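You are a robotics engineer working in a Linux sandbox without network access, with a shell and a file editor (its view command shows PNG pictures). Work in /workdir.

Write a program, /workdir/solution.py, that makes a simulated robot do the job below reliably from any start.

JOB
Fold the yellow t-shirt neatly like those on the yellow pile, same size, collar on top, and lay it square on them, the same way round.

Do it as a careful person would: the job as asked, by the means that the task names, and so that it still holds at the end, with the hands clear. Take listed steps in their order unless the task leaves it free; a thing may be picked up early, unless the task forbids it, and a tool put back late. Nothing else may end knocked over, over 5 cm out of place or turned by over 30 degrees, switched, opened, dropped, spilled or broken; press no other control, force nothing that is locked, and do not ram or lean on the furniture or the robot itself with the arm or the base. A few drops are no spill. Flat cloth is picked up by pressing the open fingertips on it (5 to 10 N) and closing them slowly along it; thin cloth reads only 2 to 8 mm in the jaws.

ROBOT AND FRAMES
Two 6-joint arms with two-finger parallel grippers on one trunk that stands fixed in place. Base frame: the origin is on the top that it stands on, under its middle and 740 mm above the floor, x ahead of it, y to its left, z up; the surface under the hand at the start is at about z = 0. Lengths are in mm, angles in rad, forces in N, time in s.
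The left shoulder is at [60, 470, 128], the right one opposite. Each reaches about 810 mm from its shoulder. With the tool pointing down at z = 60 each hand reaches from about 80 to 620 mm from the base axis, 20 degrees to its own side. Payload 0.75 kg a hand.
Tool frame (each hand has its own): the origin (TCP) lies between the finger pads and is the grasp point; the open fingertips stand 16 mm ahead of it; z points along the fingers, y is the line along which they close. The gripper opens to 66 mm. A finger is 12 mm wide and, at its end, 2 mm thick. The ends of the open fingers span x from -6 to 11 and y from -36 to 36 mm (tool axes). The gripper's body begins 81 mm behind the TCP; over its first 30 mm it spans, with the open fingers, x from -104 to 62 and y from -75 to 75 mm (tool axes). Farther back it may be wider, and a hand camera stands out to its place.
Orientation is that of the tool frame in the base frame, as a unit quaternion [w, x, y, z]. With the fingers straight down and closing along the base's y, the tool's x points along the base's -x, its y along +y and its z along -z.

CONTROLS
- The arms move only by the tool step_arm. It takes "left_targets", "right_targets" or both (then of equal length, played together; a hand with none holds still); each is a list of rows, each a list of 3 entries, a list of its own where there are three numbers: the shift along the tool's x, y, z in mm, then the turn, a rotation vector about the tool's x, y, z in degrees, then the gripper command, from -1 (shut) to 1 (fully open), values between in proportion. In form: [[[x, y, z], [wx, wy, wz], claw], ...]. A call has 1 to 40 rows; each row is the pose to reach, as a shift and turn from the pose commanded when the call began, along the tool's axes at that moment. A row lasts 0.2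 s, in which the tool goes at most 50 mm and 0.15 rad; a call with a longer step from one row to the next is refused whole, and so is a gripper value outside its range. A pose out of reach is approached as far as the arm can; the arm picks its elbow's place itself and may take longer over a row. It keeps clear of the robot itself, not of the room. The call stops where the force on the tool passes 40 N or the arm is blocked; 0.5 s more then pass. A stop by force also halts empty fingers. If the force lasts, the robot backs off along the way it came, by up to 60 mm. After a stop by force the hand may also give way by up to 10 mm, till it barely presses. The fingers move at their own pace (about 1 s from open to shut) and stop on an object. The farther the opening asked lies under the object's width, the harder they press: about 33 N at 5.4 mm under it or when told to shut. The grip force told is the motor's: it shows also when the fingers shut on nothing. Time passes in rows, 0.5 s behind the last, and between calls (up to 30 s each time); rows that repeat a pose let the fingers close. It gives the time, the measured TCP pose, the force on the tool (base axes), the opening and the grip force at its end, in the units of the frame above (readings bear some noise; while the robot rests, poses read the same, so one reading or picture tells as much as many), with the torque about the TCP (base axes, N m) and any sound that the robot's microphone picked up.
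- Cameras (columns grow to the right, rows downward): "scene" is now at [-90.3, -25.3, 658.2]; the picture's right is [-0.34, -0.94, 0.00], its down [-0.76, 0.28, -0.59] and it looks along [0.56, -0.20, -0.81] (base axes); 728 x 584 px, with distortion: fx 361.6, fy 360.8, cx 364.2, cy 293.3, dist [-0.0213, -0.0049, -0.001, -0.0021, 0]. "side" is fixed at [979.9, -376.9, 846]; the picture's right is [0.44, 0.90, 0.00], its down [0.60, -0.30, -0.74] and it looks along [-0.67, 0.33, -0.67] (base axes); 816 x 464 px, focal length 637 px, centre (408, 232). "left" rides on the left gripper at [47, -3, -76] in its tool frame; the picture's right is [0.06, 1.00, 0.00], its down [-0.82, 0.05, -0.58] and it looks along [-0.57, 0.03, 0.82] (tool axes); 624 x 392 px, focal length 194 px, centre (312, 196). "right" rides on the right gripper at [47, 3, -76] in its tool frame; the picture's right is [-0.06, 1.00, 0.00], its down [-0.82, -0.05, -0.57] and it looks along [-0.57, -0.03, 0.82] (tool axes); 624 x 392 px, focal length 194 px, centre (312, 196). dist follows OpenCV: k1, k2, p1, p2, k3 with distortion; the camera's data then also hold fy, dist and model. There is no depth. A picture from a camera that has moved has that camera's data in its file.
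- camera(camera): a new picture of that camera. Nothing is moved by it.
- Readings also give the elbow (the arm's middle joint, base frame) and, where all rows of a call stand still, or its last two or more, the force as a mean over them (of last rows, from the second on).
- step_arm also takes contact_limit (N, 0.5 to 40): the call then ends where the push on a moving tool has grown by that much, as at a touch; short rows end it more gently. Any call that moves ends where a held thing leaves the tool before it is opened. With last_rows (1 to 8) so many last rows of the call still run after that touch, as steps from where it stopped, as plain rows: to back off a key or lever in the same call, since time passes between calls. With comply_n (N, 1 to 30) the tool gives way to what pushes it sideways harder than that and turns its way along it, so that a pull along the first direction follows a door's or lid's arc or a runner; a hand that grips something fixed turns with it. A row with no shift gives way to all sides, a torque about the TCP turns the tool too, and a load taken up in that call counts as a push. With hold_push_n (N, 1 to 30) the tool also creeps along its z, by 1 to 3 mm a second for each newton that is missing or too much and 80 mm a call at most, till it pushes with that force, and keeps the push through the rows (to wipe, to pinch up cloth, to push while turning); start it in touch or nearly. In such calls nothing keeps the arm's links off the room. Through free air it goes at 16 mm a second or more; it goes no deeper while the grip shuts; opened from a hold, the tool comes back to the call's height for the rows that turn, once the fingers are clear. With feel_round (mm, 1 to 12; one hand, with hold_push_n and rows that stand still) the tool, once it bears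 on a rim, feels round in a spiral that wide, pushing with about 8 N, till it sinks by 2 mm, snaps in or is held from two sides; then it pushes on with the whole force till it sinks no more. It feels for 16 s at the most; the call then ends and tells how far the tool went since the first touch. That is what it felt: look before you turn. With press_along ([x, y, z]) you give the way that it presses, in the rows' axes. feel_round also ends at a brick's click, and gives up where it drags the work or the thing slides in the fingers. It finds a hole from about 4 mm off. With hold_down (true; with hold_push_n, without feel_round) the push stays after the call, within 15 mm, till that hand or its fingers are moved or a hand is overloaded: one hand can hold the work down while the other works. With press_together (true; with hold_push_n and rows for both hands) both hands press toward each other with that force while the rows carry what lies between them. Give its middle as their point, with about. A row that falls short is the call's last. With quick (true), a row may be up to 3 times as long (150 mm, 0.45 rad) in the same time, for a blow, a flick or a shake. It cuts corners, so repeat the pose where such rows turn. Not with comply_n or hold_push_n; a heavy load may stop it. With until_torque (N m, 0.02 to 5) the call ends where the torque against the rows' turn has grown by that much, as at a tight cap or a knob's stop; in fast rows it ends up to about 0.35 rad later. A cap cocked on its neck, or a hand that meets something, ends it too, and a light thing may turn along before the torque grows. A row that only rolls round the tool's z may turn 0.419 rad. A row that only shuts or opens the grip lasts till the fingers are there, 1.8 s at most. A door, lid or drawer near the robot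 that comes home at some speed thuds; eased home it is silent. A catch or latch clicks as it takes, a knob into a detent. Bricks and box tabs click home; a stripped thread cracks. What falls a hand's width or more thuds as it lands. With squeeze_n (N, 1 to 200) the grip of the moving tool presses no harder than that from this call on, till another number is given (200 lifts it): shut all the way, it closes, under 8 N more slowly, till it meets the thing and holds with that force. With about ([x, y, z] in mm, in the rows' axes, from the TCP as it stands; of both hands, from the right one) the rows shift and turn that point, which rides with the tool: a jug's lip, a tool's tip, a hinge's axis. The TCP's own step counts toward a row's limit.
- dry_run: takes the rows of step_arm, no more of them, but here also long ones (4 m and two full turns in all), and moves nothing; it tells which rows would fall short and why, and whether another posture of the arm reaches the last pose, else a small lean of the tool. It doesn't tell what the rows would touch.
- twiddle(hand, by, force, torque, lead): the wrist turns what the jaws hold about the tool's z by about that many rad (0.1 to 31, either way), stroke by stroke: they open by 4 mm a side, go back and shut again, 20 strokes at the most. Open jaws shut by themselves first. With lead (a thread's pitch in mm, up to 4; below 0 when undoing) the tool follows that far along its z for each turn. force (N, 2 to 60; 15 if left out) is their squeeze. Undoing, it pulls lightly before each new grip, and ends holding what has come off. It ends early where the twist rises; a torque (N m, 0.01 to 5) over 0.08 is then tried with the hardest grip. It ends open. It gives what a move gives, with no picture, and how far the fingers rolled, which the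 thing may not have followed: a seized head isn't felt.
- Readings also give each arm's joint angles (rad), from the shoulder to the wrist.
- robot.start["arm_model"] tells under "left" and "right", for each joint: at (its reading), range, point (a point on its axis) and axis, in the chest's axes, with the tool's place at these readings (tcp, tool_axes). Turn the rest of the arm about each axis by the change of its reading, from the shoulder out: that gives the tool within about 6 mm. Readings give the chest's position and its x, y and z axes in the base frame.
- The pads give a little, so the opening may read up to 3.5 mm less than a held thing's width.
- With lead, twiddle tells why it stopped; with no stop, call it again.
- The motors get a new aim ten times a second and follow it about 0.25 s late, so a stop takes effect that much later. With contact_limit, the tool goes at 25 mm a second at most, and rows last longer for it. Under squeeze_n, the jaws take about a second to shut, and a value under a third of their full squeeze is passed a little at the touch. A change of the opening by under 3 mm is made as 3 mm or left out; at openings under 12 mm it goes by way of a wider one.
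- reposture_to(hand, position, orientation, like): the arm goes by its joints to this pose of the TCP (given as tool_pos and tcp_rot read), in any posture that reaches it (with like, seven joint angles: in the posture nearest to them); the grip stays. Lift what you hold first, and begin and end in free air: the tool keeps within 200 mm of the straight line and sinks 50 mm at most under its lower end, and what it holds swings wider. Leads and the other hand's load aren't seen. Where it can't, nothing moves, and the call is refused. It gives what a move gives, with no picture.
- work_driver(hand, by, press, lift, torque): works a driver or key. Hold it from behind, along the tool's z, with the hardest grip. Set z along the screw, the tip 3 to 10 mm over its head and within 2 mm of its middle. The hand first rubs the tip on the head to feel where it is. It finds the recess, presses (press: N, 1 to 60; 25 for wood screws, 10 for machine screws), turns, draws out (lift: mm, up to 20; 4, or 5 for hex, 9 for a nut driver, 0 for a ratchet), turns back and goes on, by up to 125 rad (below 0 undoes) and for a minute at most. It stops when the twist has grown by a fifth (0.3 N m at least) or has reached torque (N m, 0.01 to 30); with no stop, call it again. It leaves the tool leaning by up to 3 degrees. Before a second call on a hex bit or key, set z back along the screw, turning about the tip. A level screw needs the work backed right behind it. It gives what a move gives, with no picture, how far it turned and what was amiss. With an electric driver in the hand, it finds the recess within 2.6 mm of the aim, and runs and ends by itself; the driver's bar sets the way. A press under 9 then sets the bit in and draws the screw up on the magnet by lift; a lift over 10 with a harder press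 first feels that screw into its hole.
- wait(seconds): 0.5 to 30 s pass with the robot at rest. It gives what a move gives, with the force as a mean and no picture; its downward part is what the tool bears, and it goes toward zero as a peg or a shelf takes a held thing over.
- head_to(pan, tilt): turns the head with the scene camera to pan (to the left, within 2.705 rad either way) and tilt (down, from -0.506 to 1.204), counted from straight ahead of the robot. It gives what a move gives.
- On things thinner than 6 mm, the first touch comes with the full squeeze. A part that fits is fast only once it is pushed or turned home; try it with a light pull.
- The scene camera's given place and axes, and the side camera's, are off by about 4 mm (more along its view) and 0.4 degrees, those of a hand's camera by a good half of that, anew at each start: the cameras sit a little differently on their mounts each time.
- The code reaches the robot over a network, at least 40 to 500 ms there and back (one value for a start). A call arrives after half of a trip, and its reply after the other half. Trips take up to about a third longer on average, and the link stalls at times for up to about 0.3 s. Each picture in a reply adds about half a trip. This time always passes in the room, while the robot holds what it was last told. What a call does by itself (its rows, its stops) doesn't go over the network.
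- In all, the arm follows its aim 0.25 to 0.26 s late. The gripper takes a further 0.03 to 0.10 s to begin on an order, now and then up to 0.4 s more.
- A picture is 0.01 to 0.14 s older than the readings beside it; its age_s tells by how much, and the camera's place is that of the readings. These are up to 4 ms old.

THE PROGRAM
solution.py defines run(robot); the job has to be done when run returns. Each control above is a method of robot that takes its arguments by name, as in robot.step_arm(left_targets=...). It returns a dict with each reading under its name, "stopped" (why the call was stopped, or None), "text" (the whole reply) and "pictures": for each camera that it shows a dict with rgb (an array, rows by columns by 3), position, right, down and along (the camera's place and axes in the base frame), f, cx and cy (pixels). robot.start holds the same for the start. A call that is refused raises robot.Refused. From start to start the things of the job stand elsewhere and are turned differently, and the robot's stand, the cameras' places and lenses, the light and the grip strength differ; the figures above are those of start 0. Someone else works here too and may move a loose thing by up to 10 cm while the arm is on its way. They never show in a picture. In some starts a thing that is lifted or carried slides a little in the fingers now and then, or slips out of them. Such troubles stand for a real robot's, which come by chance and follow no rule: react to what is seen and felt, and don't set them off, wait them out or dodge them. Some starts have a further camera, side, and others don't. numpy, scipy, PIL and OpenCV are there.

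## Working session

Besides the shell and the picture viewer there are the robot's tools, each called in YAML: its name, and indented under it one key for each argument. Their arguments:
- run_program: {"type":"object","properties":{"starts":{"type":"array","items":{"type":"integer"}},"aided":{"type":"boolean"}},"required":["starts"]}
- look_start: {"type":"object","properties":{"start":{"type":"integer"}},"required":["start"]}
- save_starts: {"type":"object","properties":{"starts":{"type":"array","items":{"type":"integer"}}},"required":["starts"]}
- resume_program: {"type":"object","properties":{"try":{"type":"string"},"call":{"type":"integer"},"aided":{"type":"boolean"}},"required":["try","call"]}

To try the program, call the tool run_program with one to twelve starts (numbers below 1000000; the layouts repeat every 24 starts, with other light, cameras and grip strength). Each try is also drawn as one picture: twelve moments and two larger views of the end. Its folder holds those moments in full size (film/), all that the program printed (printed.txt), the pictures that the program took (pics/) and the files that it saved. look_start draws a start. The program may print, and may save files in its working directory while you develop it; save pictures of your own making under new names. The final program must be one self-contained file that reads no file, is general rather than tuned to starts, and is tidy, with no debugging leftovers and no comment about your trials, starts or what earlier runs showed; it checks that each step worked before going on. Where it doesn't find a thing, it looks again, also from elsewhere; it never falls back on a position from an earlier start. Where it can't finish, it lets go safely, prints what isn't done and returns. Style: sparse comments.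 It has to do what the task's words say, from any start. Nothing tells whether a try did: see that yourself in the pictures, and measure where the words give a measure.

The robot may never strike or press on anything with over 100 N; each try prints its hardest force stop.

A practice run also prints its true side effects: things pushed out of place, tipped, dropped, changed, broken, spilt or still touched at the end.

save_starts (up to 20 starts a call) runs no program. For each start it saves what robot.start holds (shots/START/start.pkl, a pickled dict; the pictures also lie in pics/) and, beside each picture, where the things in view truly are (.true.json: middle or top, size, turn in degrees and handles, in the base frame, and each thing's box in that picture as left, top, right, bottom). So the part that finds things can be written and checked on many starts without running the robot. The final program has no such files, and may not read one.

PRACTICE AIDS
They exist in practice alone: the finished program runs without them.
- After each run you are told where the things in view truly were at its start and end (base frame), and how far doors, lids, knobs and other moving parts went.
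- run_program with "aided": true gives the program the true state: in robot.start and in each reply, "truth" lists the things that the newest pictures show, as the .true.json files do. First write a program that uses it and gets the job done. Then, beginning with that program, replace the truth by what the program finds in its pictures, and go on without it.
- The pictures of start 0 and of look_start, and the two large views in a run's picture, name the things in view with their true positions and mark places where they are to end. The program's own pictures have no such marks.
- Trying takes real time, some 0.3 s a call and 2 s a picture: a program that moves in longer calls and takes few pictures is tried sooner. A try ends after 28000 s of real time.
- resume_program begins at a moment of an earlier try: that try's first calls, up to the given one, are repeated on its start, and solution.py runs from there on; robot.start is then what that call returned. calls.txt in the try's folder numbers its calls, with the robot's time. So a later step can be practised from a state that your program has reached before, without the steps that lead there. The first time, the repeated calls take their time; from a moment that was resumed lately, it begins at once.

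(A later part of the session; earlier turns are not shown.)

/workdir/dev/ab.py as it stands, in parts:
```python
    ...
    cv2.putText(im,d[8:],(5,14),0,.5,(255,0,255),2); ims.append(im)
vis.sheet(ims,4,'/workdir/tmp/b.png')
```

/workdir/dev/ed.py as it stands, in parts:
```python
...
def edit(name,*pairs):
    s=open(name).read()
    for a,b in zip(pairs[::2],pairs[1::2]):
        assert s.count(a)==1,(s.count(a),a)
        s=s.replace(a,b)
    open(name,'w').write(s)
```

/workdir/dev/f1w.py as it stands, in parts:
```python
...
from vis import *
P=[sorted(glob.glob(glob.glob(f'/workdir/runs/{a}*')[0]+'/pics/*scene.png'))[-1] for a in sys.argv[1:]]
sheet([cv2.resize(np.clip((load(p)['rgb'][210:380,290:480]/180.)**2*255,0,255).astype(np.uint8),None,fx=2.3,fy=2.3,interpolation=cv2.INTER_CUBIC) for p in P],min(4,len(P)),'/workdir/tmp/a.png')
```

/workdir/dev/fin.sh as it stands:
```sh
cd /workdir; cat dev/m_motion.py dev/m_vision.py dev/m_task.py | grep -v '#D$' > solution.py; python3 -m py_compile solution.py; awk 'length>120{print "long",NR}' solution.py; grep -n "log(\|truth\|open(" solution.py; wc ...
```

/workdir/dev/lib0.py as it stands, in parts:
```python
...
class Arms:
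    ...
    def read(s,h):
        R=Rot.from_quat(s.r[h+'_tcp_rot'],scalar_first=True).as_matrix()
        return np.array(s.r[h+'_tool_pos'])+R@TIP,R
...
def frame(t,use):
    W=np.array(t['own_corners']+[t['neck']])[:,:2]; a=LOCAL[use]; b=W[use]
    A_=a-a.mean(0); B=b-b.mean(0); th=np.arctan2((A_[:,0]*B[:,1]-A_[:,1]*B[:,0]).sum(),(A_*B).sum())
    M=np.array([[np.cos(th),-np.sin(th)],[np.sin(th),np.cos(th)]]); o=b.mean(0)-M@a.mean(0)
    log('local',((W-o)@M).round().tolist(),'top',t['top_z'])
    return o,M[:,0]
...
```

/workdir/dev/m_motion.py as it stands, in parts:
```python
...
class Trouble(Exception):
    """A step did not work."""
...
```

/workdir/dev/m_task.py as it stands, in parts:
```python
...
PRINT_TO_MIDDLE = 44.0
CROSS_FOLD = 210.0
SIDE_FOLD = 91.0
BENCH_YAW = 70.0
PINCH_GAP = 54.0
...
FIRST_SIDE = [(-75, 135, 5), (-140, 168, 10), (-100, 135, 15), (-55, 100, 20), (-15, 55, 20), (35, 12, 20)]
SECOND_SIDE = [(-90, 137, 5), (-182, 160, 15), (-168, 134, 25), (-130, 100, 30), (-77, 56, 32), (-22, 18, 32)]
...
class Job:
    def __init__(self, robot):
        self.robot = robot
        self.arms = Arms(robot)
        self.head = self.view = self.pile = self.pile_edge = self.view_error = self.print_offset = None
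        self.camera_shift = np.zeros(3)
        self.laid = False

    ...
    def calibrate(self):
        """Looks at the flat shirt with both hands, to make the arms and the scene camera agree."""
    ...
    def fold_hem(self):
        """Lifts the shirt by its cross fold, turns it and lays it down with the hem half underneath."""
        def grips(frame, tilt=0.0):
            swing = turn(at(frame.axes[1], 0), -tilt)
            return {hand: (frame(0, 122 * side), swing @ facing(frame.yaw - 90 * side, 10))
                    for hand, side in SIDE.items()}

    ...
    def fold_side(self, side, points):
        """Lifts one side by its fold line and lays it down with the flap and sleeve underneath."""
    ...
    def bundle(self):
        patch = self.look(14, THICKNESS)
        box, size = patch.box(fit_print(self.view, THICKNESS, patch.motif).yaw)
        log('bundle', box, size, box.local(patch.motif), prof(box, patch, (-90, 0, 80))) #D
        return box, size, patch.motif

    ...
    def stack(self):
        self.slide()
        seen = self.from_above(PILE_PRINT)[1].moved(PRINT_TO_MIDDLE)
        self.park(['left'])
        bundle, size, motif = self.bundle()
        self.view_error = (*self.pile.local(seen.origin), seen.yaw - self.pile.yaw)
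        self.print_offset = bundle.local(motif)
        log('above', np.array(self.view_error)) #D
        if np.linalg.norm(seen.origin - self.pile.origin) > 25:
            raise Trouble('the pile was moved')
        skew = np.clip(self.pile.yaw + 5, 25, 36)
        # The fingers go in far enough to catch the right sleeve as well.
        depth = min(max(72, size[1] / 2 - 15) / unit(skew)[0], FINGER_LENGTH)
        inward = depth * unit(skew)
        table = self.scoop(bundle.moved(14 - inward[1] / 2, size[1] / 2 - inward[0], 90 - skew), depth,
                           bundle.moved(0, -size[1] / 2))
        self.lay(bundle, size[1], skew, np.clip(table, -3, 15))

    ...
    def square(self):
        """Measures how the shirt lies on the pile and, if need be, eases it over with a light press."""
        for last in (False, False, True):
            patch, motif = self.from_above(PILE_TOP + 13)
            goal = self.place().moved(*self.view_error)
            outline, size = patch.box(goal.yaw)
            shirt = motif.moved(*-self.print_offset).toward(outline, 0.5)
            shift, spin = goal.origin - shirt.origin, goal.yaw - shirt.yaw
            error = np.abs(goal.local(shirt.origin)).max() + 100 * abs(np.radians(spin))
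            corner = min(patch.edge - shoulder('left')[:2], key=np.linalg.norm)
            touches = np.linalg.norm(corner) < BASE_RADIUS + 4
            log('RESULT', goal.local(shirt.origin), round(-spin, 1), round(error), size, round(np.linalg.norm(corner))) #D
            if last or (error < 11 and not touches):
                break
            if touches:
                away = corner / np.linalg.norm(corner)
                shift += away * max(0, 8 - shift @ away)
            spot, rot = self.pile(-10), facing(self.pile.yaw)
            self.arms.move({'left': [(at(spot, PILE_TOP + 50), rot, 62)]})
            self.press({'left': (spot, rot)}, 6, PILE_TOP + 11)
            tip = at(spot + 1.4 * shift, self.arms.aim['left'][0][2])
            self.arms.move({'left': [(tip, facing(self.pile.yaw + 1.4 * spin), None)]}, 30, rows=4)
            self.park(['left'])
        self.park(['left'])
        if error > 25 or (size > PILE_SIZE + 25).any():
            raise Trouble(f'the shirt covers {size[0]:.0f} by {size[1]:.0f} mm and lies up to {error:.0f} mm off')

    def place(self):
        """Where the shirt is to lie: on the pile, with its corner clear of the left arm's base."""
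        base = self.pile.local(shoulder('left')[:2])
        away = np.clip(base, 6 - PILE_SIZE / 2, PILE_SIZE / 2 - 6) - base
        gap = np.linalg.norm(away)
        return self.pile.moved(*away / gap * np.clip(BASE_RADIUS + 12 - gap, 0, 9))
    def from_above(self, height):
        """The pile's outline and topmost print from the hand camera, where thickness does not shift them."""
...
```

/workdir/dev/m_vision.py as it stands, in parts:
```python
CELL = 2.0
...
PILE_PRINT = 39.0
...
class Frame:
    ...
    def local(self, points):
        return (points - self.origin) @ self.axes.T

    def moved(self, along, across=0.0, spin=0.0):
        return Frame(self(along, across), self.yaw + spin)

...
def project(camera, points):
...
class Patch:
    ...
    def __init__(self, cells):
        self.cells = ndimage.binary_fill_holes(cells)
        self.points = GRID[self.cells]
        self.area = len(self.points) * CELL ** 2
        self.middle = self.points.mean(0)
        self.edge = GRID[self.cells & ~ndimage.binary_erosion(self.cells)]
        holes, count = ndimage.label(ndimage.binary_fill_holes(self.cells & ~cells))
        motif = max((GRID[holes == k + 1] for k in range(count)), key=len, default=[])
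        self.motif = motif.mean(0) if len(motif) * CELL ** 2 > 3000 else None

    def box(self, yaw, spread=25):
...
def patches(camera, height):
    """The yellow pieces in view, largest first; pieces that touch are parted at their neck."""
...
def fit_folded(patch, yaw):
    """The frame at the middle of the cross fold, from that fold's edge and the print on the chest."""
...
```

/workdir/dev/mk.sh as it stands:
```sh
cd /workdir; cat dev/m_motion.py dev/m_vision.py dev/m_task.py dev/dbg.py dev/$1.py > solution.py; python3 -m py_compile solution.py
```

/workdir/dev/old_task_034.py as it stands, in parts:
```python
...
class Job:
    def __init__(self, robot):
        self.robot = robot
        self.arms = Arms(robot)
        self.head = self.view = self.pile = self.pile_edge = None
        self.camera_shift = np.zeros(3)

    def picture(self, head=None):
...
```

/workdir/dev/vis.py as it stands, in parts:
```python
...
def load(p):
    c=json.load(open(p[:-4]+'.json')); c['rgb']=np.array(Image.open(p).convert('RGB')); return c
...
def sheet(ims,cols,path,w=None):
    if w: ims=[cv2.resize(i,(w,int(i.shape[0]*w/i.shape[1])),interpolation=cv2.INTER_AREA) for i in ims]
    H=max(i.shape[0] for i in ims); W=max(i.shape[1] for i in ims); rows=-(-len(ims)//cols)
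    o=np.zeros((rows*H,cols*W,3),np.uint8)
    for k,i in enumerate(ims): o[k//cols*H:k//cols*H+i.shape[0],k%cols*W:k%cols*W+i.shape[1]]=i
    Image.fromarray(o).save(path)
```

```bash
cd /workdir/dev; cat hm.py hm2.py hg.py f2s.py fv.py ed.py vis.py sh.py full.py
```

```text
import sys,re,glob
exec(open('m_motion.py').read()+open('m_vision.py').read())
num=lambda l:np.array(re.findall(r'-?\d+\.?\d*',l),float)
R=[]
for d in sorted(sum([glob.glob(f'../runs/{a}*') for a in sys.argv[1:]],[])):
    L=open(d+'/log.txt').read().split('\n'); F=[i for i,l in enumerate(L) if l.startswith('fold <')]
    j=next(i for i,l in enumerate(L) if l.startswith('fold_side')); a=F[0]; b=min(i for i in F if i>j)
    n=num(L[a]); m=num(L[b]); A=Frame(n[:2],n[2])
    T0=[num(l)[:18].reshape(-1,3) for l in L[:a] if l.strip().startswith('T [')][-1]; Q=A.local(T0[:,:2])
    z=[num(l)[17] for l in L[:b] if l.strip().startswith('T [')][-1]
    R.append((Q[0,0],f"{d[9:].replace('start','')} L{Q[0,0]:.0f} R{Q[1,0]:.0f} p{n[3]:.0f} d{m[7]-m[10]:+.0f} z{z:.0f}"))
R.sort()
for k in range(0,len(R),4): print(' | '.join(r[1] for r in R[k:k+4]))
import sys,re,glob
exec(open('m_motion.py').read()+open('m_vision.py').read())
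np.set_printoptions(precision=0,suppress=True,linewidth=200)
num=lambda l:np.array(re.findall(r'-?\d+\.?\d*',l),float)
D=[];X=[]
for d in sorted(sum([glob.glob(f'../runs/{a}*') for a in sys.argv[1:]],[])):
    L=open(d+'/log.txt').read().split('\n'); H=[i for i,l in enumerate(L) if l.startswith('fold_hem')]
    e=[num(x) for x in L[H[3]].split('|')[1:]]; B=Frame((e[0][:2]+e[1][:2])/2,70).moved(-25)
    D.append([np.c_[B.local(T[:5,:2]),T[:5,2]] for T in [num(L[i+1])[:18].reshape(-1,3) for i in H[1:4]]])
    s=num([l for l in L if l.startswith('shirt')][-1]); X.append([s[0],s[1],s[2],B.origin[1],e[0][9],e[1][9],e[0][5],num(L[H[2]])[0]-num(L[H[1]])[0]])
D=np.array(D); X=np.array(X); y=D[:,2,0,0]; bad=y<np.percentile(y,20); br=D[:,2,1,0]<np.percentile(D[:,2,1,0],15)
print('hemL hemR slvR slvL neck')
for name,m in ('badL',bad),('badR',br),('rest',~bad&~br):
    print(name,X[m].mean(0).round(1).tolist())
    for k in range(3): print('  ',*D[m,k].mean(0))
print('sd'); [print('  ',*D[:,k].std(0)) for k in range(3)]
print('corr top',(100*np.array([np.corrcoef(y,c)[0,1] for c in D[:,0].reshape(len(y),-1).T])).reshape(5,3).tolist().__repr__()[:0],*(100*np.array([np.corrcoef(y,c)[0,1] for c in D[:,0].reshape(len(y),-1).T])).reshape(5,3))
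print('corr X',100*np.array([np.corrcoef(y,c)[0,1] for c in X.T]))
# right sleeve tip relative to the clamp: on the table before scoop, clamped, hanging
import sys,re,glob
exec(open('m_motion.py').read()+open('m_vision.py').read())
np.set_printoptions(precision=0,suppress=True,linewidth=220)
num=lambda l:np.array(re.findall(r'-?\d+\.?\d*',l),float)
for d in sorted(sum([glob.glob(f'../runs/{a}*') for a in sys.argv[1:]],[])):
    L=open(d+'/log.txt').read().split('\n')
    c=next((i for i,l in enumerate(L) if l.startswith('clamp')),None)
    if c is None: continue
    b=max(i for i,l in enumerate(L[:c]) if l.startswith('bundle')); n=num(L[b]); B=Frame(n[:2],n[2]); cl=num(L[c])
    P=num([l for l in L[:c] if l.startswith('pile')][-1])
    Tb=lambda k:[num(l)[:18].reshape(-1,3) for l in L[:k] if l.strip().startswith('T [')][-1]
    lay=[i for i,l in enumerate(L) if l.startswith('lay')]
    h=num(L[lay[0]].split('|')[1]); T0,T1,T2=Tb(b),Tb(c),Tb(lay[0]+2); tip=h[:3]+h[3:6]
    r=lambda p:np.r_[B.local(p[:2])-B.local(tip[:2]),p[2]-tip[2]]
    print(d[8:].replace('start','').ljust(7),'sk',int(np.clip(P[2]+5,25,36)),'W',int(n[4]),'pr',int(n[6]),'cl',cl,'slv',B.local(T0[2,:2])-cl,B.local(T1[2,:2])-cl,'push',B.local(T1[5,:2])-B.local(T0[5,:2]),'hang',r(T2[2]),'hem',r(T2[1]),'op',h[9])
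import sys,re,glob
exec(open('m_motion.py').read()+open('m_vision.py').read())
num=lambda l:np.array(re.findall(r'-?\d+\.?\d*',l),float)
R=[]
for d in sorted(sum([glob.glob(f'../runs/{a}*') for a in sys.argv[1:]],[])):
    L=open(d+'/log.txt').read().split('\n'); F=[i for i,l in enumerate(L) if l.startswith('fold <')]
    j=next(i for i,l in enumerate(L) if l.startswith('fold_side')); a=max(i for i in F if i<j); b=min(i for i in F if i>j)
    n=num(L[a]); m=num(L[b]); A=Frame(n[:2],n[2])
    H=[num(x) for x in [l for l in L[a:b] if l.startswith('hover')][0].split('|')[1:]]
    P=[l for l in L[a:b] if l.startswith('pinch')]; h=[num(x) for x in P[0].split('|')[1:]]; h2=[num(x) for x in P[1].split('|')[1:]]
    t=num(P[0])[0]-num([l for l in L[a:b] if l.startswith('press')][-1])[0]
    T=[num(l)[:18].reshape(-1,3) for l in L[:b] if l.strip().startswith('T [')]
    k=L.index(P[1]); T1=num(L[k+1])[:19]; T0=[num(l)[:19] for l in L[:a] if l.strip().startswith('T [')][-1]
    R.append((m[7]-m[10],f"{d[8:].replace('start',''):7} d{m[7]-m[10]:+.0f} z{T[-1][5,2]:.0f} pre{n[7]:.0f} z{T0[17]:.0f} t{t:.1f}",*[f"| u{A.local(x[:2]+x[3:5])[0]:.0f} cmd{x[2]:.0f} e{x[5]:.0f} F{x[8]-q[8]:.0f} op{y[9]}/{y[10]:.0f}" for x,y,q in zip(h,h2,H)],f'mz{T1[18]:.0f}'))
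for r in sorted(R): print(*r[1:])
# views after hem / left / right fold in the fold's frame
import sys,glob,pickle
exec(open('m_motion.py').read()+open('m_vision.py').read())
import vis
rows=[[],[],[]]
for a in sys.argv[1:]:
    d=glob.glob(f'../runs/{a}')[0]; V=[pickle.load(open(p,'rb')) for p in sorted(glob.glob(d+'/view*.pkl'))]; V=[v[1] for v in V if v[0]=='look'][2:]
    got={}
    for c in V:
        p=min([p for p in patches(c,14) if p.motif is not None],key=lambda p:p.middle[1])
        try: F=fit_folded(p,70)
        except Trouble: continue
        L=F.local(p.points); k=int(L[:,1].max()<135)+int(L[:,1].min()>-135)
        if k in got: continue
        g=np.arange(250,-30,-1/1.); h=np.arange(230,-130,-1/1.); U,W=np.meshgrid(g,h,indexing='ij'); XY=F.origin+np.dstack([U,W])@F.axes
        im=cv2.remap(np.asarray(c['rgb']),project(c,np.dstack([XY,np.full(U.shape,14.)])).astype(np.float32),None,cv2.INTER_CUBIC)
        m=np.median(im[100:200,150:180,0]); im=np.clip((im/m)**2*150,0,255).astype(np.uint8)
        for v in (91,-91): cv2.line(im,(230-v,0),(230-v,280),(255,0,255),1)
        cv2.putText(im,a,(5,14),0,.5,(255,0,255),2); got[k]=im
    for k in range(3): rows[k].append(got[k])
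vis.sheet(sum(rows,[]),len(rows[0]),'/workdir/tmp/a.png')
import sys
def edit(name,*pairs):
    s=open(name).read()
    for a,b in zip(pairs[::2],pairs[1::2]):
        assert s.count(a)==1,(s.count(a),a)
        s=s.replace(a,b)
    open(name,'w').write(s)
import numpy as np, cv2, json, pickle
from PIL import Image
def project(c,P):
    P=np.asarray(P,float)-np.asarray(c['position'])
    z=P@np.asarray(c['along']); x=P@np.asarray(c['right'])/z; y=P@np.asarray(c['down'])/z
    if c.get('dist') is not None:
        k1,k2,p1,p2,k3=c['dist']; r=x*x+y*y; g=1+k1*r+k2*r*r+k3*r**3
        x,y=x*g+2*p1*x*y+p2*(r+2*x*x), y*g+p1*(r+2*y*y)+2*p2*x*y
        x=np.where(r>3,1e3,x)
    x=np.where(z<=0,1e3,x)
    return np.stack([c['cx']+c['f']*x,c['cy']+c.get('fy',c['f'])*y],-1)
def top(c,z=0,xr=(-150,800),yr=(-600,750),s=1.0,grid=True):
    xs=np.arange(xr[1],xr[0],-s); ys=np.arange(yr[1],yr[0],-s)
    X,Y=np.meshgrid(xs,ys,indexing='ij')
    uv=project(c,np.stack([X,Y,np.full_like(X,z)],-1)).astype(np.float32)
    im=cv2.remap(c['rgb'],uv[...,0]-.5,uv[...,1]-.5,cv2.INTER_CUBIC)
    if grid:
        for x in range(-200,900,100):
            for y in range(-700,900,100):
                p=(int((yr[1]-y)/s),int((xr[1]-x)/s)); cv2.drawMarker(im,p,(255,0,0),cv2.MARKER_CROSS,7,1)
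            cv2.putText(im,str(x),(2,int((xr[1]-x)/s)),0,.4,(255,0,0),1)
        for y in range(-700,900,100): cv2.putText(im,str(y),(int((yr[1]-y)/s),12),0,.4,(255,0,0),1)
    return im
def load(p):
    c=json.load(open(p[:-4]+'.json')); c['rgb']=np.array(Image.open(p).convert('RGB')); return c
def start(s): return pickle.load(open(f'/workdir/shots/{s}/start.pkl','rb'))
def sheet(ims,cols,path,w=None):
    if w: ims=[cv2.resize(i,(w,int(i.shape[0]*w/i.shape[1])),interpolation=cv2.INTER_AREA) for i in ims]
    H=max(i.shape[0] for i in ims); W=max(i.shape[1] for i in ims); rows=-(-len(ims)//cols)
    o=np.zeros((rows*H,cols*W,3),np.uint8)
    for k,i in enumerate(ims): o[k//cols*H:k//cols*H+i.shape[0],k%cols*W:k%cols*W+i.shape[1]]=i
    Image.fromarray(o).save(path)
# usage: sh.py run cols width names...   (name: 010_left raw; t026 top view; c013 scene crop)
import sys,glob
from vis import *
d=sorted(glob.glob(f'/workdir/runs/{sys.argv[1]}*'))[0]+'/pics/'
ims=[]
for n in sys.argv[4:]:
    if n[0]=='t': im=top(load(d+f'{int(n[1:]):03d}_scene.png'),6,xr=(40,640),yr=(-400,400))
    elif n[0]=='p': im=top(load(d+f'{int(n[1:]):03d}_scene.png'),50,xr=(50,530),yr=(80,720))
    elif n[0]=='c': im=cv2.resize(load(d+f'{int(n[1:]):03d}_scene.png')['rgb'][120:450,150:590],None,fx=2,fy=2,interpolation=cv2.INTER_CUBIC)
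    else: im=load(glob.glob(d+f'{int(n):03d}_*.png')[0])['rgb']
    cv2.putText(im,n,(5,im.shape[0]-8),0,.7,(255,0,255),2); ims.append(im)
sheet(ims,int(sys.argv[2]),'/workdir/tmp/a.png',w=int(sys.argv[3]))
def run(robot):
    J=Job(robot); CAMS.update(lay=['side','scene']); J.work()
    try: final(J); survey(J,J.pile,75,'end')
    except Exception as e: log('nofinal',e)
```

```bash
cd /workdir/dev; cat > st.py <<'E'
# st.py RUN_start.. : top views after hem, left, right fold
import sys,glob
exec(open('m_motion.py').read()+open('m_vision.py').read())
import vis
ims=[]
for d in sorted(sum([glob.glob(f'../runs/{a}') for a in sys.argv[1:]],[])):
    P=sorted(glob.glob(d+'/pics/*scene.png'))
    for k in (5,8,11):
        c=vis.load(P[k]); p=min(patches(c,10),key=lambda p:p.middle[1]); F=fit_folded(p,70)
        g=np.arange(200,-200,-1/1.5); U,W=np.meshgrid(np.arange(260,-40,-1/1.5),g,indexing='ij'); XY=F.origin+np.dstack([U,W])@F.axes
        im=cv2.remap(c['rgb'],project(c,np.dstack([XY,np.full(U.shape,10.)])).astype(np.float32),None,cv2.INTER_CUBIC)
        cv2.putText(im,d[8:]+' '+P[k][-13:-10],(5,14),0,.5,(255,0,255),2); ims.append(im)
vis.sheet(ims,3,'/workdir/tmp/b.png')
E
python3 st.py 057_start12 057_start13 057_start14
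```

```text
(no output)
```

View /workdir/tmp/b.png

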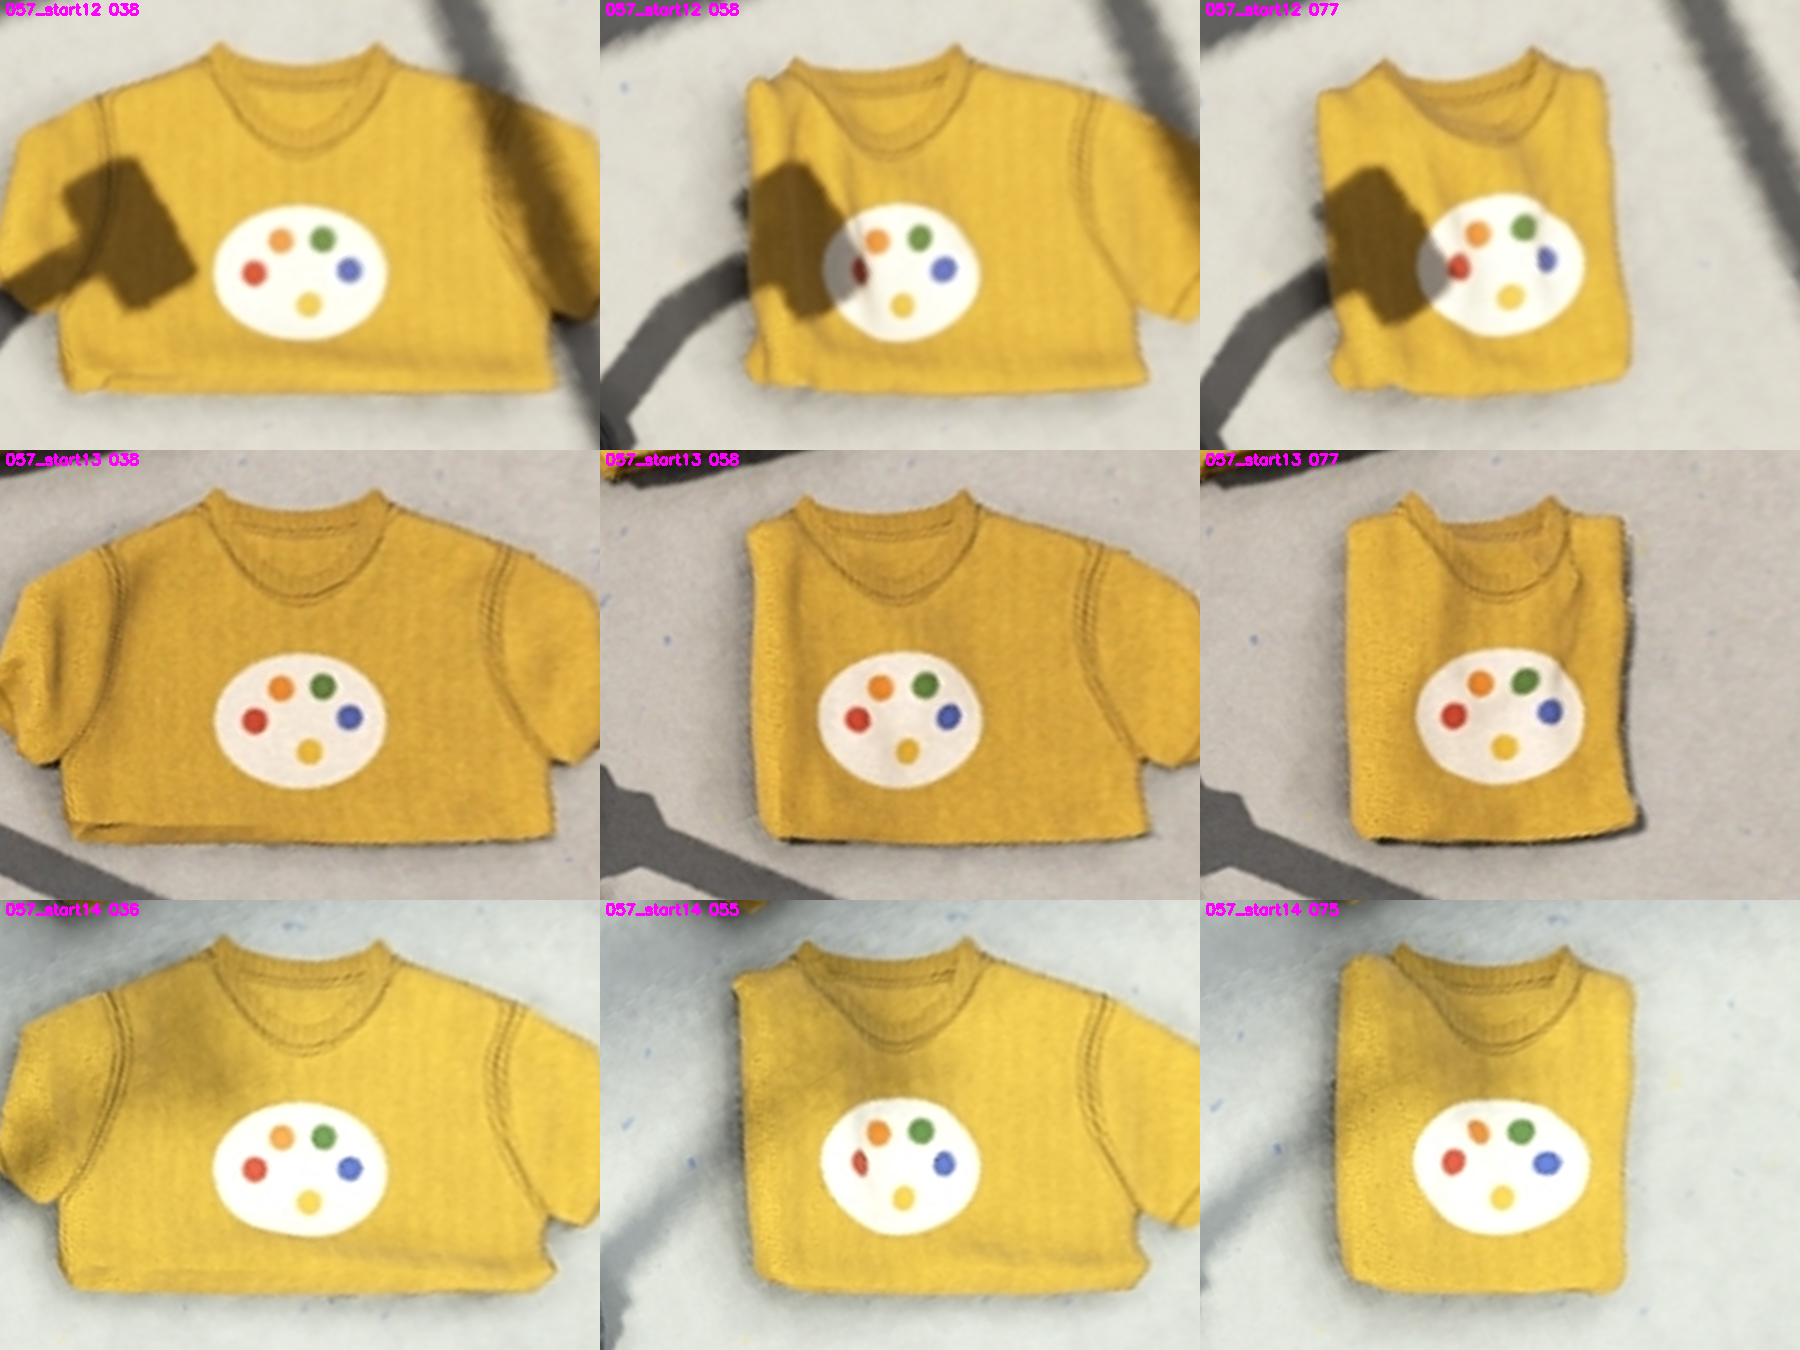

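```bash
cd /workdir/dev; python3 hg.py 041 043 049 056; sed -n 85,135p ../runs/057_start12/calls.txt | cut -c1-150
```

```text
041_0   sk 25 W 186 pr 1 cl [-6. 19.] slv [44. 18.] [33.  2.] push [-4. -8.] hang [32. 19. -2.] hem [ 58.  33. -84.] op 7.9
041_1   sk 25 W 181 pr 2 cl [-5. 19.] slv [38. 15.] [35.  5.] push [ 0. -3.] hang [27. 25. -5.] hem [ 66.  21. -64.] op 8.6
041_11  sk 25 W 190 pr -1 cl [-6. 22.] slv [34. 22.] [26.  9.] push [-3. -4.] hang [29. 13.  9.] hem [ 65.  39. -68.] op 8.1
041_29  sk 31 W 183 pr 0 cl [-12.  24.] slv [39. 14.] [27.  1.] push [-2. -5.] hang [ 19.  21. -17.] hem [ 70.  35. -75.] op 7.7
041_3   sk 25 W 192 pr -2 cl [-7. 24.] slv [49.  9.] [41. -0.] push [-3. -7.] hang [ 31.  27. -13.] hem [ 47.  40. -81.] op 8.0
041_4   sk 25 W 191 pr -3 cl [-7. 23.] slv [35.  4.] [25. -7.] push [-1. -5.] hang [  8.  18. -25.] hem [ 45.  38. -65.] op 8.7
041_7   sk 25 W 195 pr 2 cl [-7. 25.] slv [53. -2.] [46. -5.] push [-2. -5.] hang [  44.   49. -213.] hem [  57.   -9. -167.] op 7.6
041_8   sk 30 W 184 pr 1 cl [-11.  22.] slv [45. 16.] [35.  6.] push [-3. -7.] hang [34. 21. -4.] hem [ 83.  39. -81.] op 8.0
043_24  sk 25 W 172 pr 0 cl [-5. 10.] slv [54. 42.] [46. 23.] push [-1. -7.] hang [42. 33. 12.] hem [ 63.  42. -59.] op 8.6
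043_25  sk 25 W 187 pr -10 cl [-5. 20.] slv [37. 22.] [37. 13.] push [ 1. -1.] hang [35. 30.  6.] hem [ 36.  45. -76.] op 7.8
043_26  sk 28 W 169 pr 2 cl [-10.  11.] slv [36. 22.] [26.  1.] push [-1. -5.] hang [22. 21.  2.] hem [ 50.  43. -54.] op 8.4
043_27  sk 25 W 182 pr -6 cl [-5. 17.] slv [42. 16.] [32.  6.] push [-3. -4.] hang [25. 26. -9.] hem [ 51.  39. -86.] op 7.6
043_28  sk 25 W 178 pr 0 cl [-5. 16.] slv [43. 32.] [38. 13.] push [-2. -8.] hang [35. 32.  5.] hem [ 41.  34. -75.] op 7.8
043_29  sk 31 W 168 pr 2 cl [-10.  13.] slv [35. 16.] [33.  4.] push [ 1. -3.] hang [ 25.  23. -15.] hem [ 42.  40. -86.] op 7.7
043_30  sk 25 W 181 pr -4 cl [-4. 18.] slv [39. 19.] [33.  8.] push [ 1. -1.] hang [28. 21. -1.] hem [ 40.  41. -75.] op 8.3
043_32  sk 30 W 186 pr -7 cl [-8. 20.] slv [44. 16.] [36.  4.] push [-3. -8.] hang [36. 22. -3.] hem [ 53.  47. -82.] op 7.6
043_33  sk 25 W 168 pr -3 cl [-7.  7.] slv [45. 41.] [35. 22.] push [-2. -4.] hang [37. 23. 23.] hem [ 70.  34. -33.] op 8.3
043_34  sk 25 W 175 pr -3 cl [-7. 10.] slv [39. 46.] [29. 19.] push [-3. -9.] hang [26. 18. 18.] hem [ 64.  38. -51.] op 8.2
043_35  sk 25 W 184 pr -4 cl [-7. 15.] slv [46. 21.] [36.  6.] push [-2. -4.] hang [33. 22. -4.] hem [ 75.  39. -50.] op 8.2
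043_7   sk 25 W 179 pr -3 cl [-8. 14.] slv [44. 35.] [38. 13.] push [ -4. -10.] hang [35. 22. 12.] hem [ 65.  -7. -91.] op 7.9
049_48  sk 25 W 180 pr -3 cl [-4. 12.] slv [40. 35.] [30.  9.] push [-2. -9.] hang [31. 19.  7.] hem [ 70.  34. -57.] op 8.2
049_49  sk 25 W 182 pr -2 cl [-6. 16.] slv [43. 32.] [32.  9.] push [-4. -8.] hang [27. 25.  2.] hem [ 45.  27. -71.] op 8.0
049_50  sk 28 W 186 pr 0 cl [-9. 21.] slv [21. 23.] [ 6. -3.] push [ -7. -12.] hang [ 5.  5. -4.] hem [ 52.  24. -83.] op 8.1
049_51  sk 25 W 178 pr 0 cl [-6. 14.] slv [44. 21.] [37. 13.] push [-2. -4.] hang [29. 33. -6.] hem [ 53.  41. -67.] op 8.3
049_52  sk 25 W 173 pr -1 cl [-4. 13.] slv [34. 38.] [41. 20.] push [ 3. -1.] hang [30. 36.  3.] hem [ 32.  35. -73.] op 7.8
049_53  sk 30 W 186 pr -1 cl [-10.  22.] slv [53. 10.] [45.  5.] push [-2. -5.] hang [ 22.  36. -23.] hem [ 61.  46. -81.] op 8.0
049_54  sk 25 W 178 pr -3 cl [-4. 16.] slv [44. 31.] [45. 21.] push [ 1. -1.] hang [37. 38.  8.] hem [ 37.  39. -72.] op 7.8
049_55  sk 25 W 180 pr -3 cl [-5. 14.] slv [44. 36.] [32.  7.] push [-1. -9.] hang [31. 18.  4.] hem [ 51.  39. -70.] op 8.5
049_56  sk 30 W 183 pr -6 cl [-10.  20.] slv [37. 26.] [29.  0.] push [-0. -5.] hang [32. 14.  1.] hem [ 69.  50. -67.] op 8.4
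049_57  sk 25 W 191 pr -13 cl [-3. 20.] slv [35. 17.] [31.  8.] push [ 1. -4.] hang [32. 18.  4.] hem [ 76.  36. -66.] op 6.8
049_58  sk 25 W 182 pr -3 cl [-8. 12.] slv [ 41. -11.] [ 38. -16.] push [-3. -3.] hang [ 38.  10. -13.] hem [ 68.  44. -76.] op 7.9
049_59  sk 25 W 194 pr -14 cl [-5. 22.] slv [45. 16.] [39.  5.] push [-2. -9.] hang [  42.   47. -179.] hem [  91.   28. -201.] op 6.1
056_72  sk 25 W 177 pr -2 cl [-5. 12.] slv [36. 20.] [29. 11.] push [-2. -6.] hang [28. 20.  8.] hem [ 86.  28. -59.] op 9.3
056_73  sk 25 W 185 pr -4 cl [-6. 13.] slv [47. 35.] [40. 17.] push [-1. -3.] hang [34. 33. 11.] hem [ 60.  47. -45.] op 8.3
056_74  sk 28 W 191 pr -1 cl [-7. 14.] slv [44. 29.] [40. 18.] push [-1. -6.] hang [26. 38. -9.] hem [ 46.  51. -76.] op 7.7
056_75  sk 25 W 175 pr -1 cl [-7. 12.] slv [49. 23.] [38. 12.] push [-2. -6.] hang [ 22.  35. -13.] hem [ 56.  32. -63.] op 8.4
056_76  sk 25 W 177 pr -1 cl [-5. 14.] slv [33. 33.] [24. 13.] push [-1. -5.] hang [20. 25.  2.] hem [ 51.  30. -71.] op 8.2
056_77  sk 30 W 174 pr 2 cl [-10.  13.] slv [47. 16.] [44.  3.] push [-0. -5.] hang [ 33.  35. -16.] hem [ 54.  48. -85.] op 7.7
056_78  sk 25 W 187 pr -7 cl [-4. 15.] slv [40.  8.] [ 27. -13.] push [ 1. -4.] hang [ 16.   5. -28.] hem [ 58.  19. -47.] op 8.3
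056_79  sk 25 W 182 pr -1 cl [-7. 12.] slv [45. 20.] [38.  5.] push [-2. -8.] hang [32. 21. -2.] hem [ 47.  30. -61.] op 7.9
056_80  sk 31 W 186 pr -7 cl [-13.  10.] slv [53. 38.] [40.  8.] push [ -6. -14.] hang [39. 21.  4.] hem [ 59.  43. -69.] op 8.4
056_81  sk 25 W 188 pr -7 cl [-6. 10.] slv [47. 24.] [31.  7.] push [-5. -8.] hang [34. 17.  6.] hem [ 72.  23. -43.] op 7.7
056_82  sk 25 W 195 pr -6 cl [-9. 10.] slv [43. 30.] [30. 15.] push [-6. -9.] hang [28. 19. 16.] hem [ 71.  29. -47.] op 8.2
056_83  sk 25 W 168 pr -2 cl [-6.  8.] slv [46. 24.] [36. 12.] push [-2. -6.] hang [32. 24.  2.] hem [ 80.  30. -48.] op 8.5
85 167.6 s step_arm
86 169.7 s step_arm
87 175.4 s step_arm
88 178.4 s step_arm
89 178.7 s camera
90 183.9 s step_arm
91 185.5 s step_arm
92 187.1 s step_arm
93 188.6 s step_arm
94 190.2 s step_arm
95 192.2 s step_arm
96 193.8 s step_arm
97 195.5 s step_arm
98 197.1 s step_arm
99 199.1 s step_arm
100 200.9 s step_arm
101 203.7 s step_arm
102 204.0 s camera
103 207.5 s step_arm
104 207.8 s camera
105 209.6 s step_arm
106 210.6 s step_arm
107 214.2 s step_arm
108 217.4 s step_arm
109 217.8 s camera
110 220.8 s step_arm
111 221.1 s camera
112 223.8 s step_arm
113 224.1 s camera
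114 227.8 s step_arm
115 232.0 s step_arm
116 232.3 s camera
117 234.2 s step_arm
118 235.6 s step_arm
119 236.5 s step_arm
120 237.5 s step_arm
121 238.7 s step_arm
122 239.9 s step_arm
123 241.1 s step_arm
124 242.3 s step_arm
125 243.5 s step_arm
126 246.5 s step_arm
127 248.7 s step_arm
128 253.9 s step_arm
129 257.1 s step_arm
130 257.4 s camera
131 262.0 s step_arm
132 262.3 s camera
133 267.4 s step_arm
134 269.0 s step_arm
135 270.6 s step_arm
```

```bash
cd /workdir/dev; python3 sh.py 057_start12 3 600 c89 c93 c108 c123 c134 c152
```

```text
(no output)
```

View /workdir/tmp/a.png

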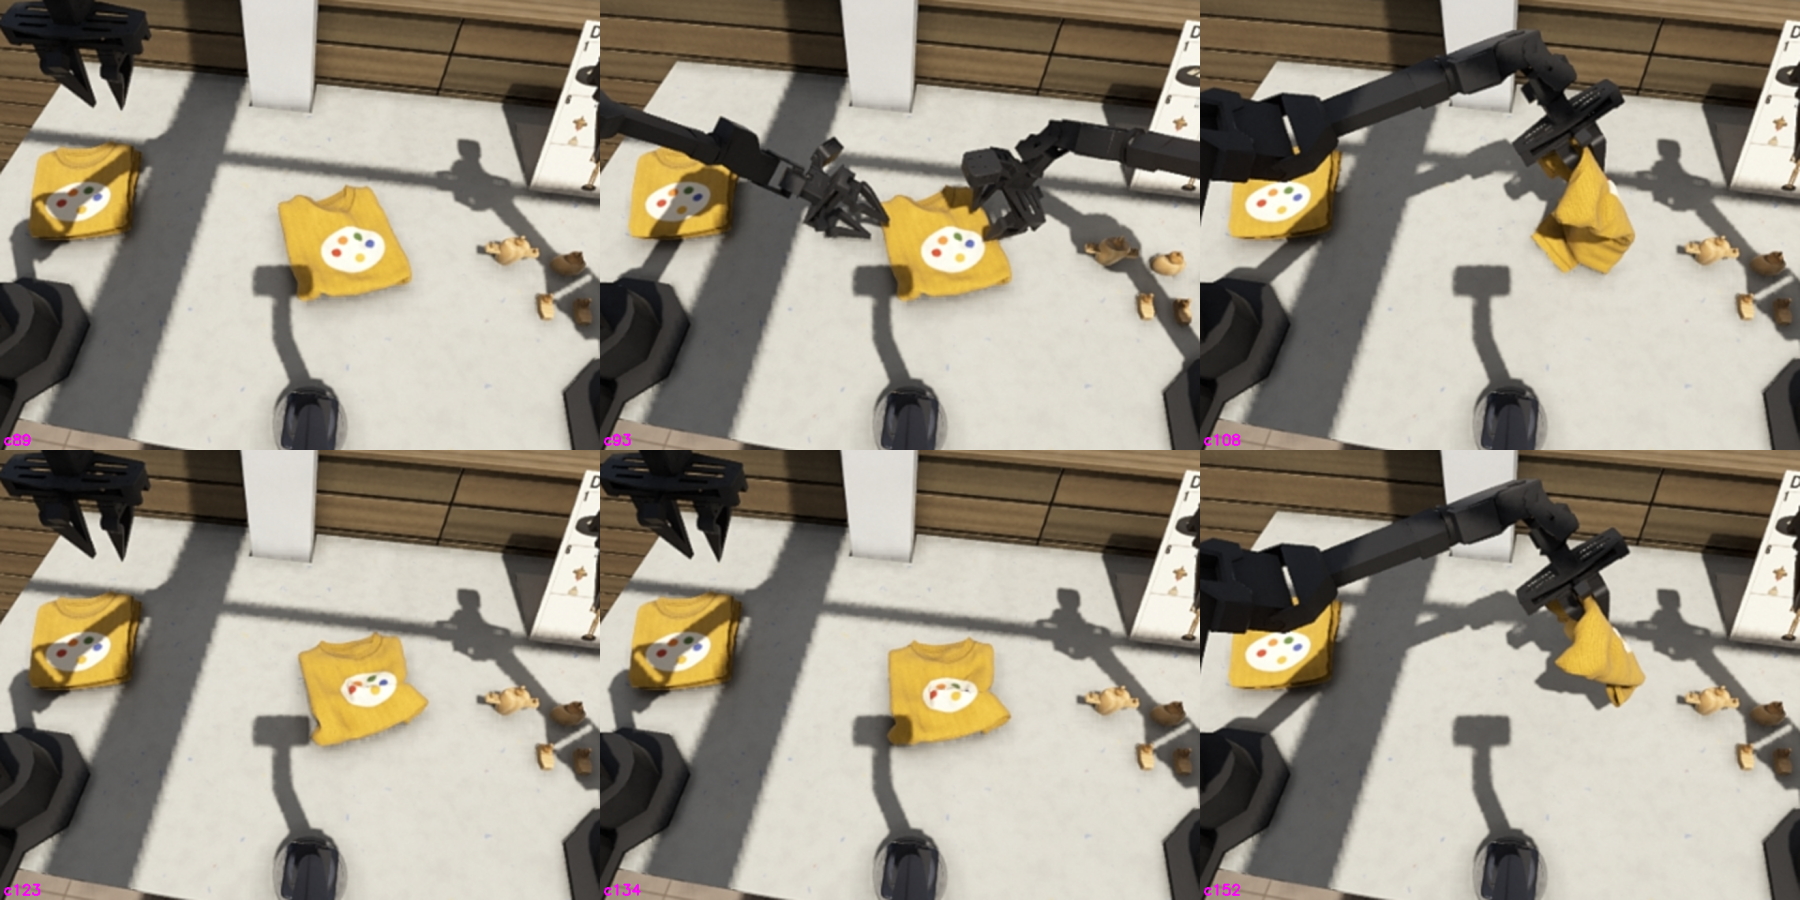

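```bash
cd /workdir/dev; cp m_vision.py m_vision_057.py; python3 - <<'E'
from ed import edit
edit('m_vision.py',
"""        self.motif = motif.mean(0) if len(motif) * CELL ** 2 > 3000 else None
""",
"""        self.motif_area = len(motif) * CELL ** 2
        self.motif = motif.mean(0) if self.motif_area > 3000 else None
""")
edit('m_task.py',
"""        self.head = self.view = self.pile = self.pile_edge = self.view_error = self.print_offset = None
""",
"""        self.head = self.view = self.pile = self.pile_edge = None
        self.view_error = self.print_offset = self.print_area = None
""",
"""        seen = self.from_above(PILE_PRINT)[1].moved(PRINT_TO_MIDDLE)
""",
"""        patch, pile_print = self.from_above(PILE_PRINT)
        seen, self.print_area = pile_print.moved(PRINT_TO_MIDDLE), patch.motif_area
""",
"""            raise Trouble(f'the shirt covers {size[0]:.0f} by {size[1]:.0f} mm and lies up to {error:.0f} mm off')
""",
"""            raise Trouble(f'the shirt covers {size[0]:.0f} by {size[1]:.0f} mm and lies up to {error:.0f} mm off')
        if patch.motif_area < 0.85 * self.print_area:
            raise Trouble('the shirt lies creased')
        edge = outline.local(patch.edge)
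        if (np.abs(edge[edge[:, 0] < size[0] / 2]) - size / 2).max() > 15:
            raise Trouble('a part of the shirt sticks out')
""")
E
python3 hm.py 049 056; python3 hm2.py 043 049 056; grep -n -A1 "^fold_hem" ../runs/049_start59/log.txt | cut -c1-200; cat k.py
```

```text
56_74 L149 R189 p81 d-4 z40 | 49_58 L155 R183 p78 d+10 z39 | 49_59 L159 R184 p80 d+11 z42 | 56_78 L160 R168 p83 d+1 z37
56_73 L165 R190 p80 d-5 z37 | 49_49 L167 R190 p83 d-6 z32 | 49_48 L168 R186 p81 d-6 z31 | 56_75 L169 R177 p81 d-4 z31
56_83 L173 R180 p80 d-4 z34 | 49_54 L173 R190 p81 d-4 z33 | 56_77 L178 R197 p81 d-6 z32 | 56_81 L180 R187 p81 d-5 z33
49_53 L181 R196 p82 d-9 z30 | 49_50 L182 R168 p80 d-10 z37 | 56_79 L183 R190 p80 d-5 z28 | 49_57 L185 R184 p79 d+9 z39
56_72 L185 R189 p80 d-5 z26 | 49_52 L185 R184 p80 d-6 z33 | 56_82 L186 R184 p76 d-4 z38 | 56_76 L187 R192 p82 d-2 z32
49_51 L188 R185 p81 d-3 z31 | 49_56 L188 R194 p80 d-6 z33 | 56_80 L191 R189 p82 d-6 z33 | 49_55 L204 R200 p77 d-6 z28
hemL hemR slvR slvL neck
badL [169.9, -36.7, -0.1, -130.1, 4.1, 3.5, 3.0, 3.2]
   [202. 138.  47.] [ 250. -156.   47.] [ 237. -163.   79.] [216. 177.  79.] [263.  -1.  23.]
   [177. 147.   3.] [ 206. -156.    2.] [ 152. -160.    1.] [145. 168.   1.] [250.   2.   2.]
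   [164. 153.   2.] [ 192. -159.    2.] [ 133. -161.    1.] [121. 169.   1.] [231.   4.   2.]
badR [184.0, -15.8, -3.7, -116.7, 3.7, 3.4, 2.7, 3.3]
   [215. 150.  45.] [ 242. -133.   46.] [ 231. -162.   82.] [218. 174.  77.] [263.  -2.  23.]
   [196. 157.   3.] [ 195. -135.    2.] [ 145. -162.    1.] [150. 169.   1.] [251.  -0.   2.]
   [180. 161.   2.] [ 179. -137.    2.] [ 125. -161.    1.] [125. 169.   1.] [230.   2.   2.]
rest [175.9, -36.2, -0.8, -110.4, 3.8, 3.5, 2.6, 3.3]
   [216. 152.  44.] [ 252. -155.   44.] [ 236. -163.   79.] [220. 178.  78.] [260.   0.  24.]
   [197. 160.   2.] [ 211. -157.    2.] [ 150. -163.    1.] [147. 170.   1.] [247.   4.   2.]
   [187. 165.   2.] [ 196. -159.    2.] [ 132. -165.    1.] [124. 172.   1.] [229.   5.   2.]
sd
   [10. 10.  3.] [10. 16.  4.] [7. 5. 5.] [10.  6.  4.] [6. 4. 4.]
   [12.  9.  1.] [10. 15.  1.] [7. 6. 0.] [10.  7.  0.] [5. 5. 0.]
   [12.  9.  1.] [ 8. 16.  1.] [7. 6. 0.] [8. 9. 0.] [3. 5. 0.]
corr top  [ 68.  57. -52.] [  2.   9. -19.] [ 1. -4.  7.] [37.  2. -7.] [-17.   5.  15.]
corr X [  5.   4.   4.  27. -29.   1.  -5.   7.]
20:fold_hem t38.4 w217 | l [360 208 235] e[-1 -1  1] F[ 0 -2 -8] op 4.4 30 | r [374 -35 235] e[-2  1  5] F[-12 -17 -10] op 3.4 30 
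21-      T [[316, 233, 55], [355, -69, 57], [353, -82, 86], [331, 266, 94], [363, 83, 31], [366, 86, 262]] 151.0
22:fold_hem t41.1 w251 | l [264 202 225] e[-2 -1  2] F[-2 13 -8] op 4.1 30 | r [493 118 225] e[-2  0  1] F[-14 -15  -2] op 3.4 30 
23-      T [[230, 172, 46], [524, 119, 44], [532, 109, 77], [193, 196, 84], [390, 182, 27], [379, 169, 242]] 143.0
24:fold_hem t44.6 w308 | l [211  56  85] e[2 2 4] F[-1 15  0] op 4.1 30 | r [440 -27  85] e[-1  0 -9] F[19 18  0] op 3.4 30 
25-      T [[213, 144, 2], [511, 69, 4], [490, 31, 1], [189, 118, 1], [381, 164, 2], [341, 63, 102]] 28.0
26:fold_hem t46.4 w335 | l [189  -5  12] e[ 2 -1  0] F[-2 21  1] op 4.1 30 | r [418 -88  12] e[-1  0  0] F[14 12 -3] op 3.4 30 
27-      T [[199, 136, 2], [510, 57, 2], [487, 11, 1], [178, 97, 1], [372, 147, 2], [330, 33, 33]] 8.0
28:fold_hem t47.7 w349 | l [189  -5  12] e[ 1 -1  0] F[-1 17  2] op 30.3 0 | r [418 -88  12] e[-1 -1  0] F[ 8  6 -5] op 30.3 0 
29-      T [[199, 136, 2], [510, 57, 2], [487, 11, 1], [178, 97, 1], [373, 147, 2], [330, 33, 27]] 8.0
30:fold_hem t49.4 w358 | l [185 -14  80] e[ 1  1 -2] F[  2 -23   0] op 30.3 0 | r [415 -98  80] e[0 0 4] F[-13 -11  -1] op 30.3 0 
31-park t55.9 w365 | l [290 300 290] e[ 0  1 -1] F[ 1 -2 -8] op 36.0 0 | r [ 290 -300  290] e[ 0 -1  2] F[ 2  2 -6] op 36.4 0 
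exec(open('fake.py').read())
import tv
log=peek=prof=lambda *a:0
area_near=pile_moved=cloth_moved=lambda *a:False
find_fingertip=lambda *a:None
class P: middle=np.zeros(2)
PILES=[(350,330,3),(249,242,14),(215,247,23),(213,255,-8),(283,255,-9),(222,267,26),(248,255,-19),(244,300,-11),(331,404,26),(344,579,2),(374,592,4),(326,432,8)]
for n in map(int,sys.argv[2:] or range(12)):
    print('start',n)
    R=Fake(n); J=Job(R); J.park(); x,y,a=PILES[n]; J.pile=Frame((x,y),a); J.pile_edge=min(J.pile(u,-98)[1] for u in (-105,95))
    c=np.array(tv.truth(n)[0]['own_corners'])[:,:2]; sh=Frame((c[0]+c[1])/2,heading(c[0]-c[1])-90)
    fit_shirt=lambda *a:(sh,1); J.look=lambda *h:P; J.view=J.picture(); P.cells=yellow_map(J.view,3); locate_hand=lambda *a:None; J.calibrate()
    bench=Frame((295,np.clip(J.pile_edge-285,-200,-70)),70).moved(9,5)
    J.measure=lambda a:(bench,np.array([[0,-90],[0,90],[220,90]])); J.fold_hem(); J.fold_side(1,FIRST_SIDE)
    bench=bench.moved(0,52); J.fold_side(-1,SECOND_SIDE)
    L=[bench.moved(105,0)]+[Frame((310,np.clip(J.pile_edge-270,-190,-20)),15)]*9
    J.bundle=lambda *y:(L.pop(0),np.array([215,180]),np.zeros(2)); J.find_pile=lambda c:0; patches=lambda *a:[type('Q',(),dict(motif=J.pile.origin))]; fit_print=lambda *a:J.pile.moved(-44); J.stack()
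    patches=lambda *a:[type('Q',(),dict(motif=J.pile.origin,edge=J.pile.origin[None],box=lambda y:(J.pile.moved(14,-14,5),np.array([220,190]))))]; J.print_offset=np.array([-44.,0]); J.square()
    R.report(int(sys.argv[1]))
```

```bash
cd /workdir/dev; python3 - <<'E'
from ed import edit
edit('m_task.py',"frame(0, 122 * side), swing","frame(0, HEM_GRIP * side), swing","CROSS_FOLD = 210.0\n","CROSS_FOLD = 210.0\nHEM_GRIP = 122.0\n")
E
cat > i1.py <<'E'
HEM_GRIP=140.
def run(robot):
    J=Job(robot); J.calibrate(); J.fold_hem(); J.fold_side(1,FIRST_SIDE); J.fold_side(-1,SECOND_SIDE); J.bundle()
E
bash mk.sh i1
```

```text
(no output)
```

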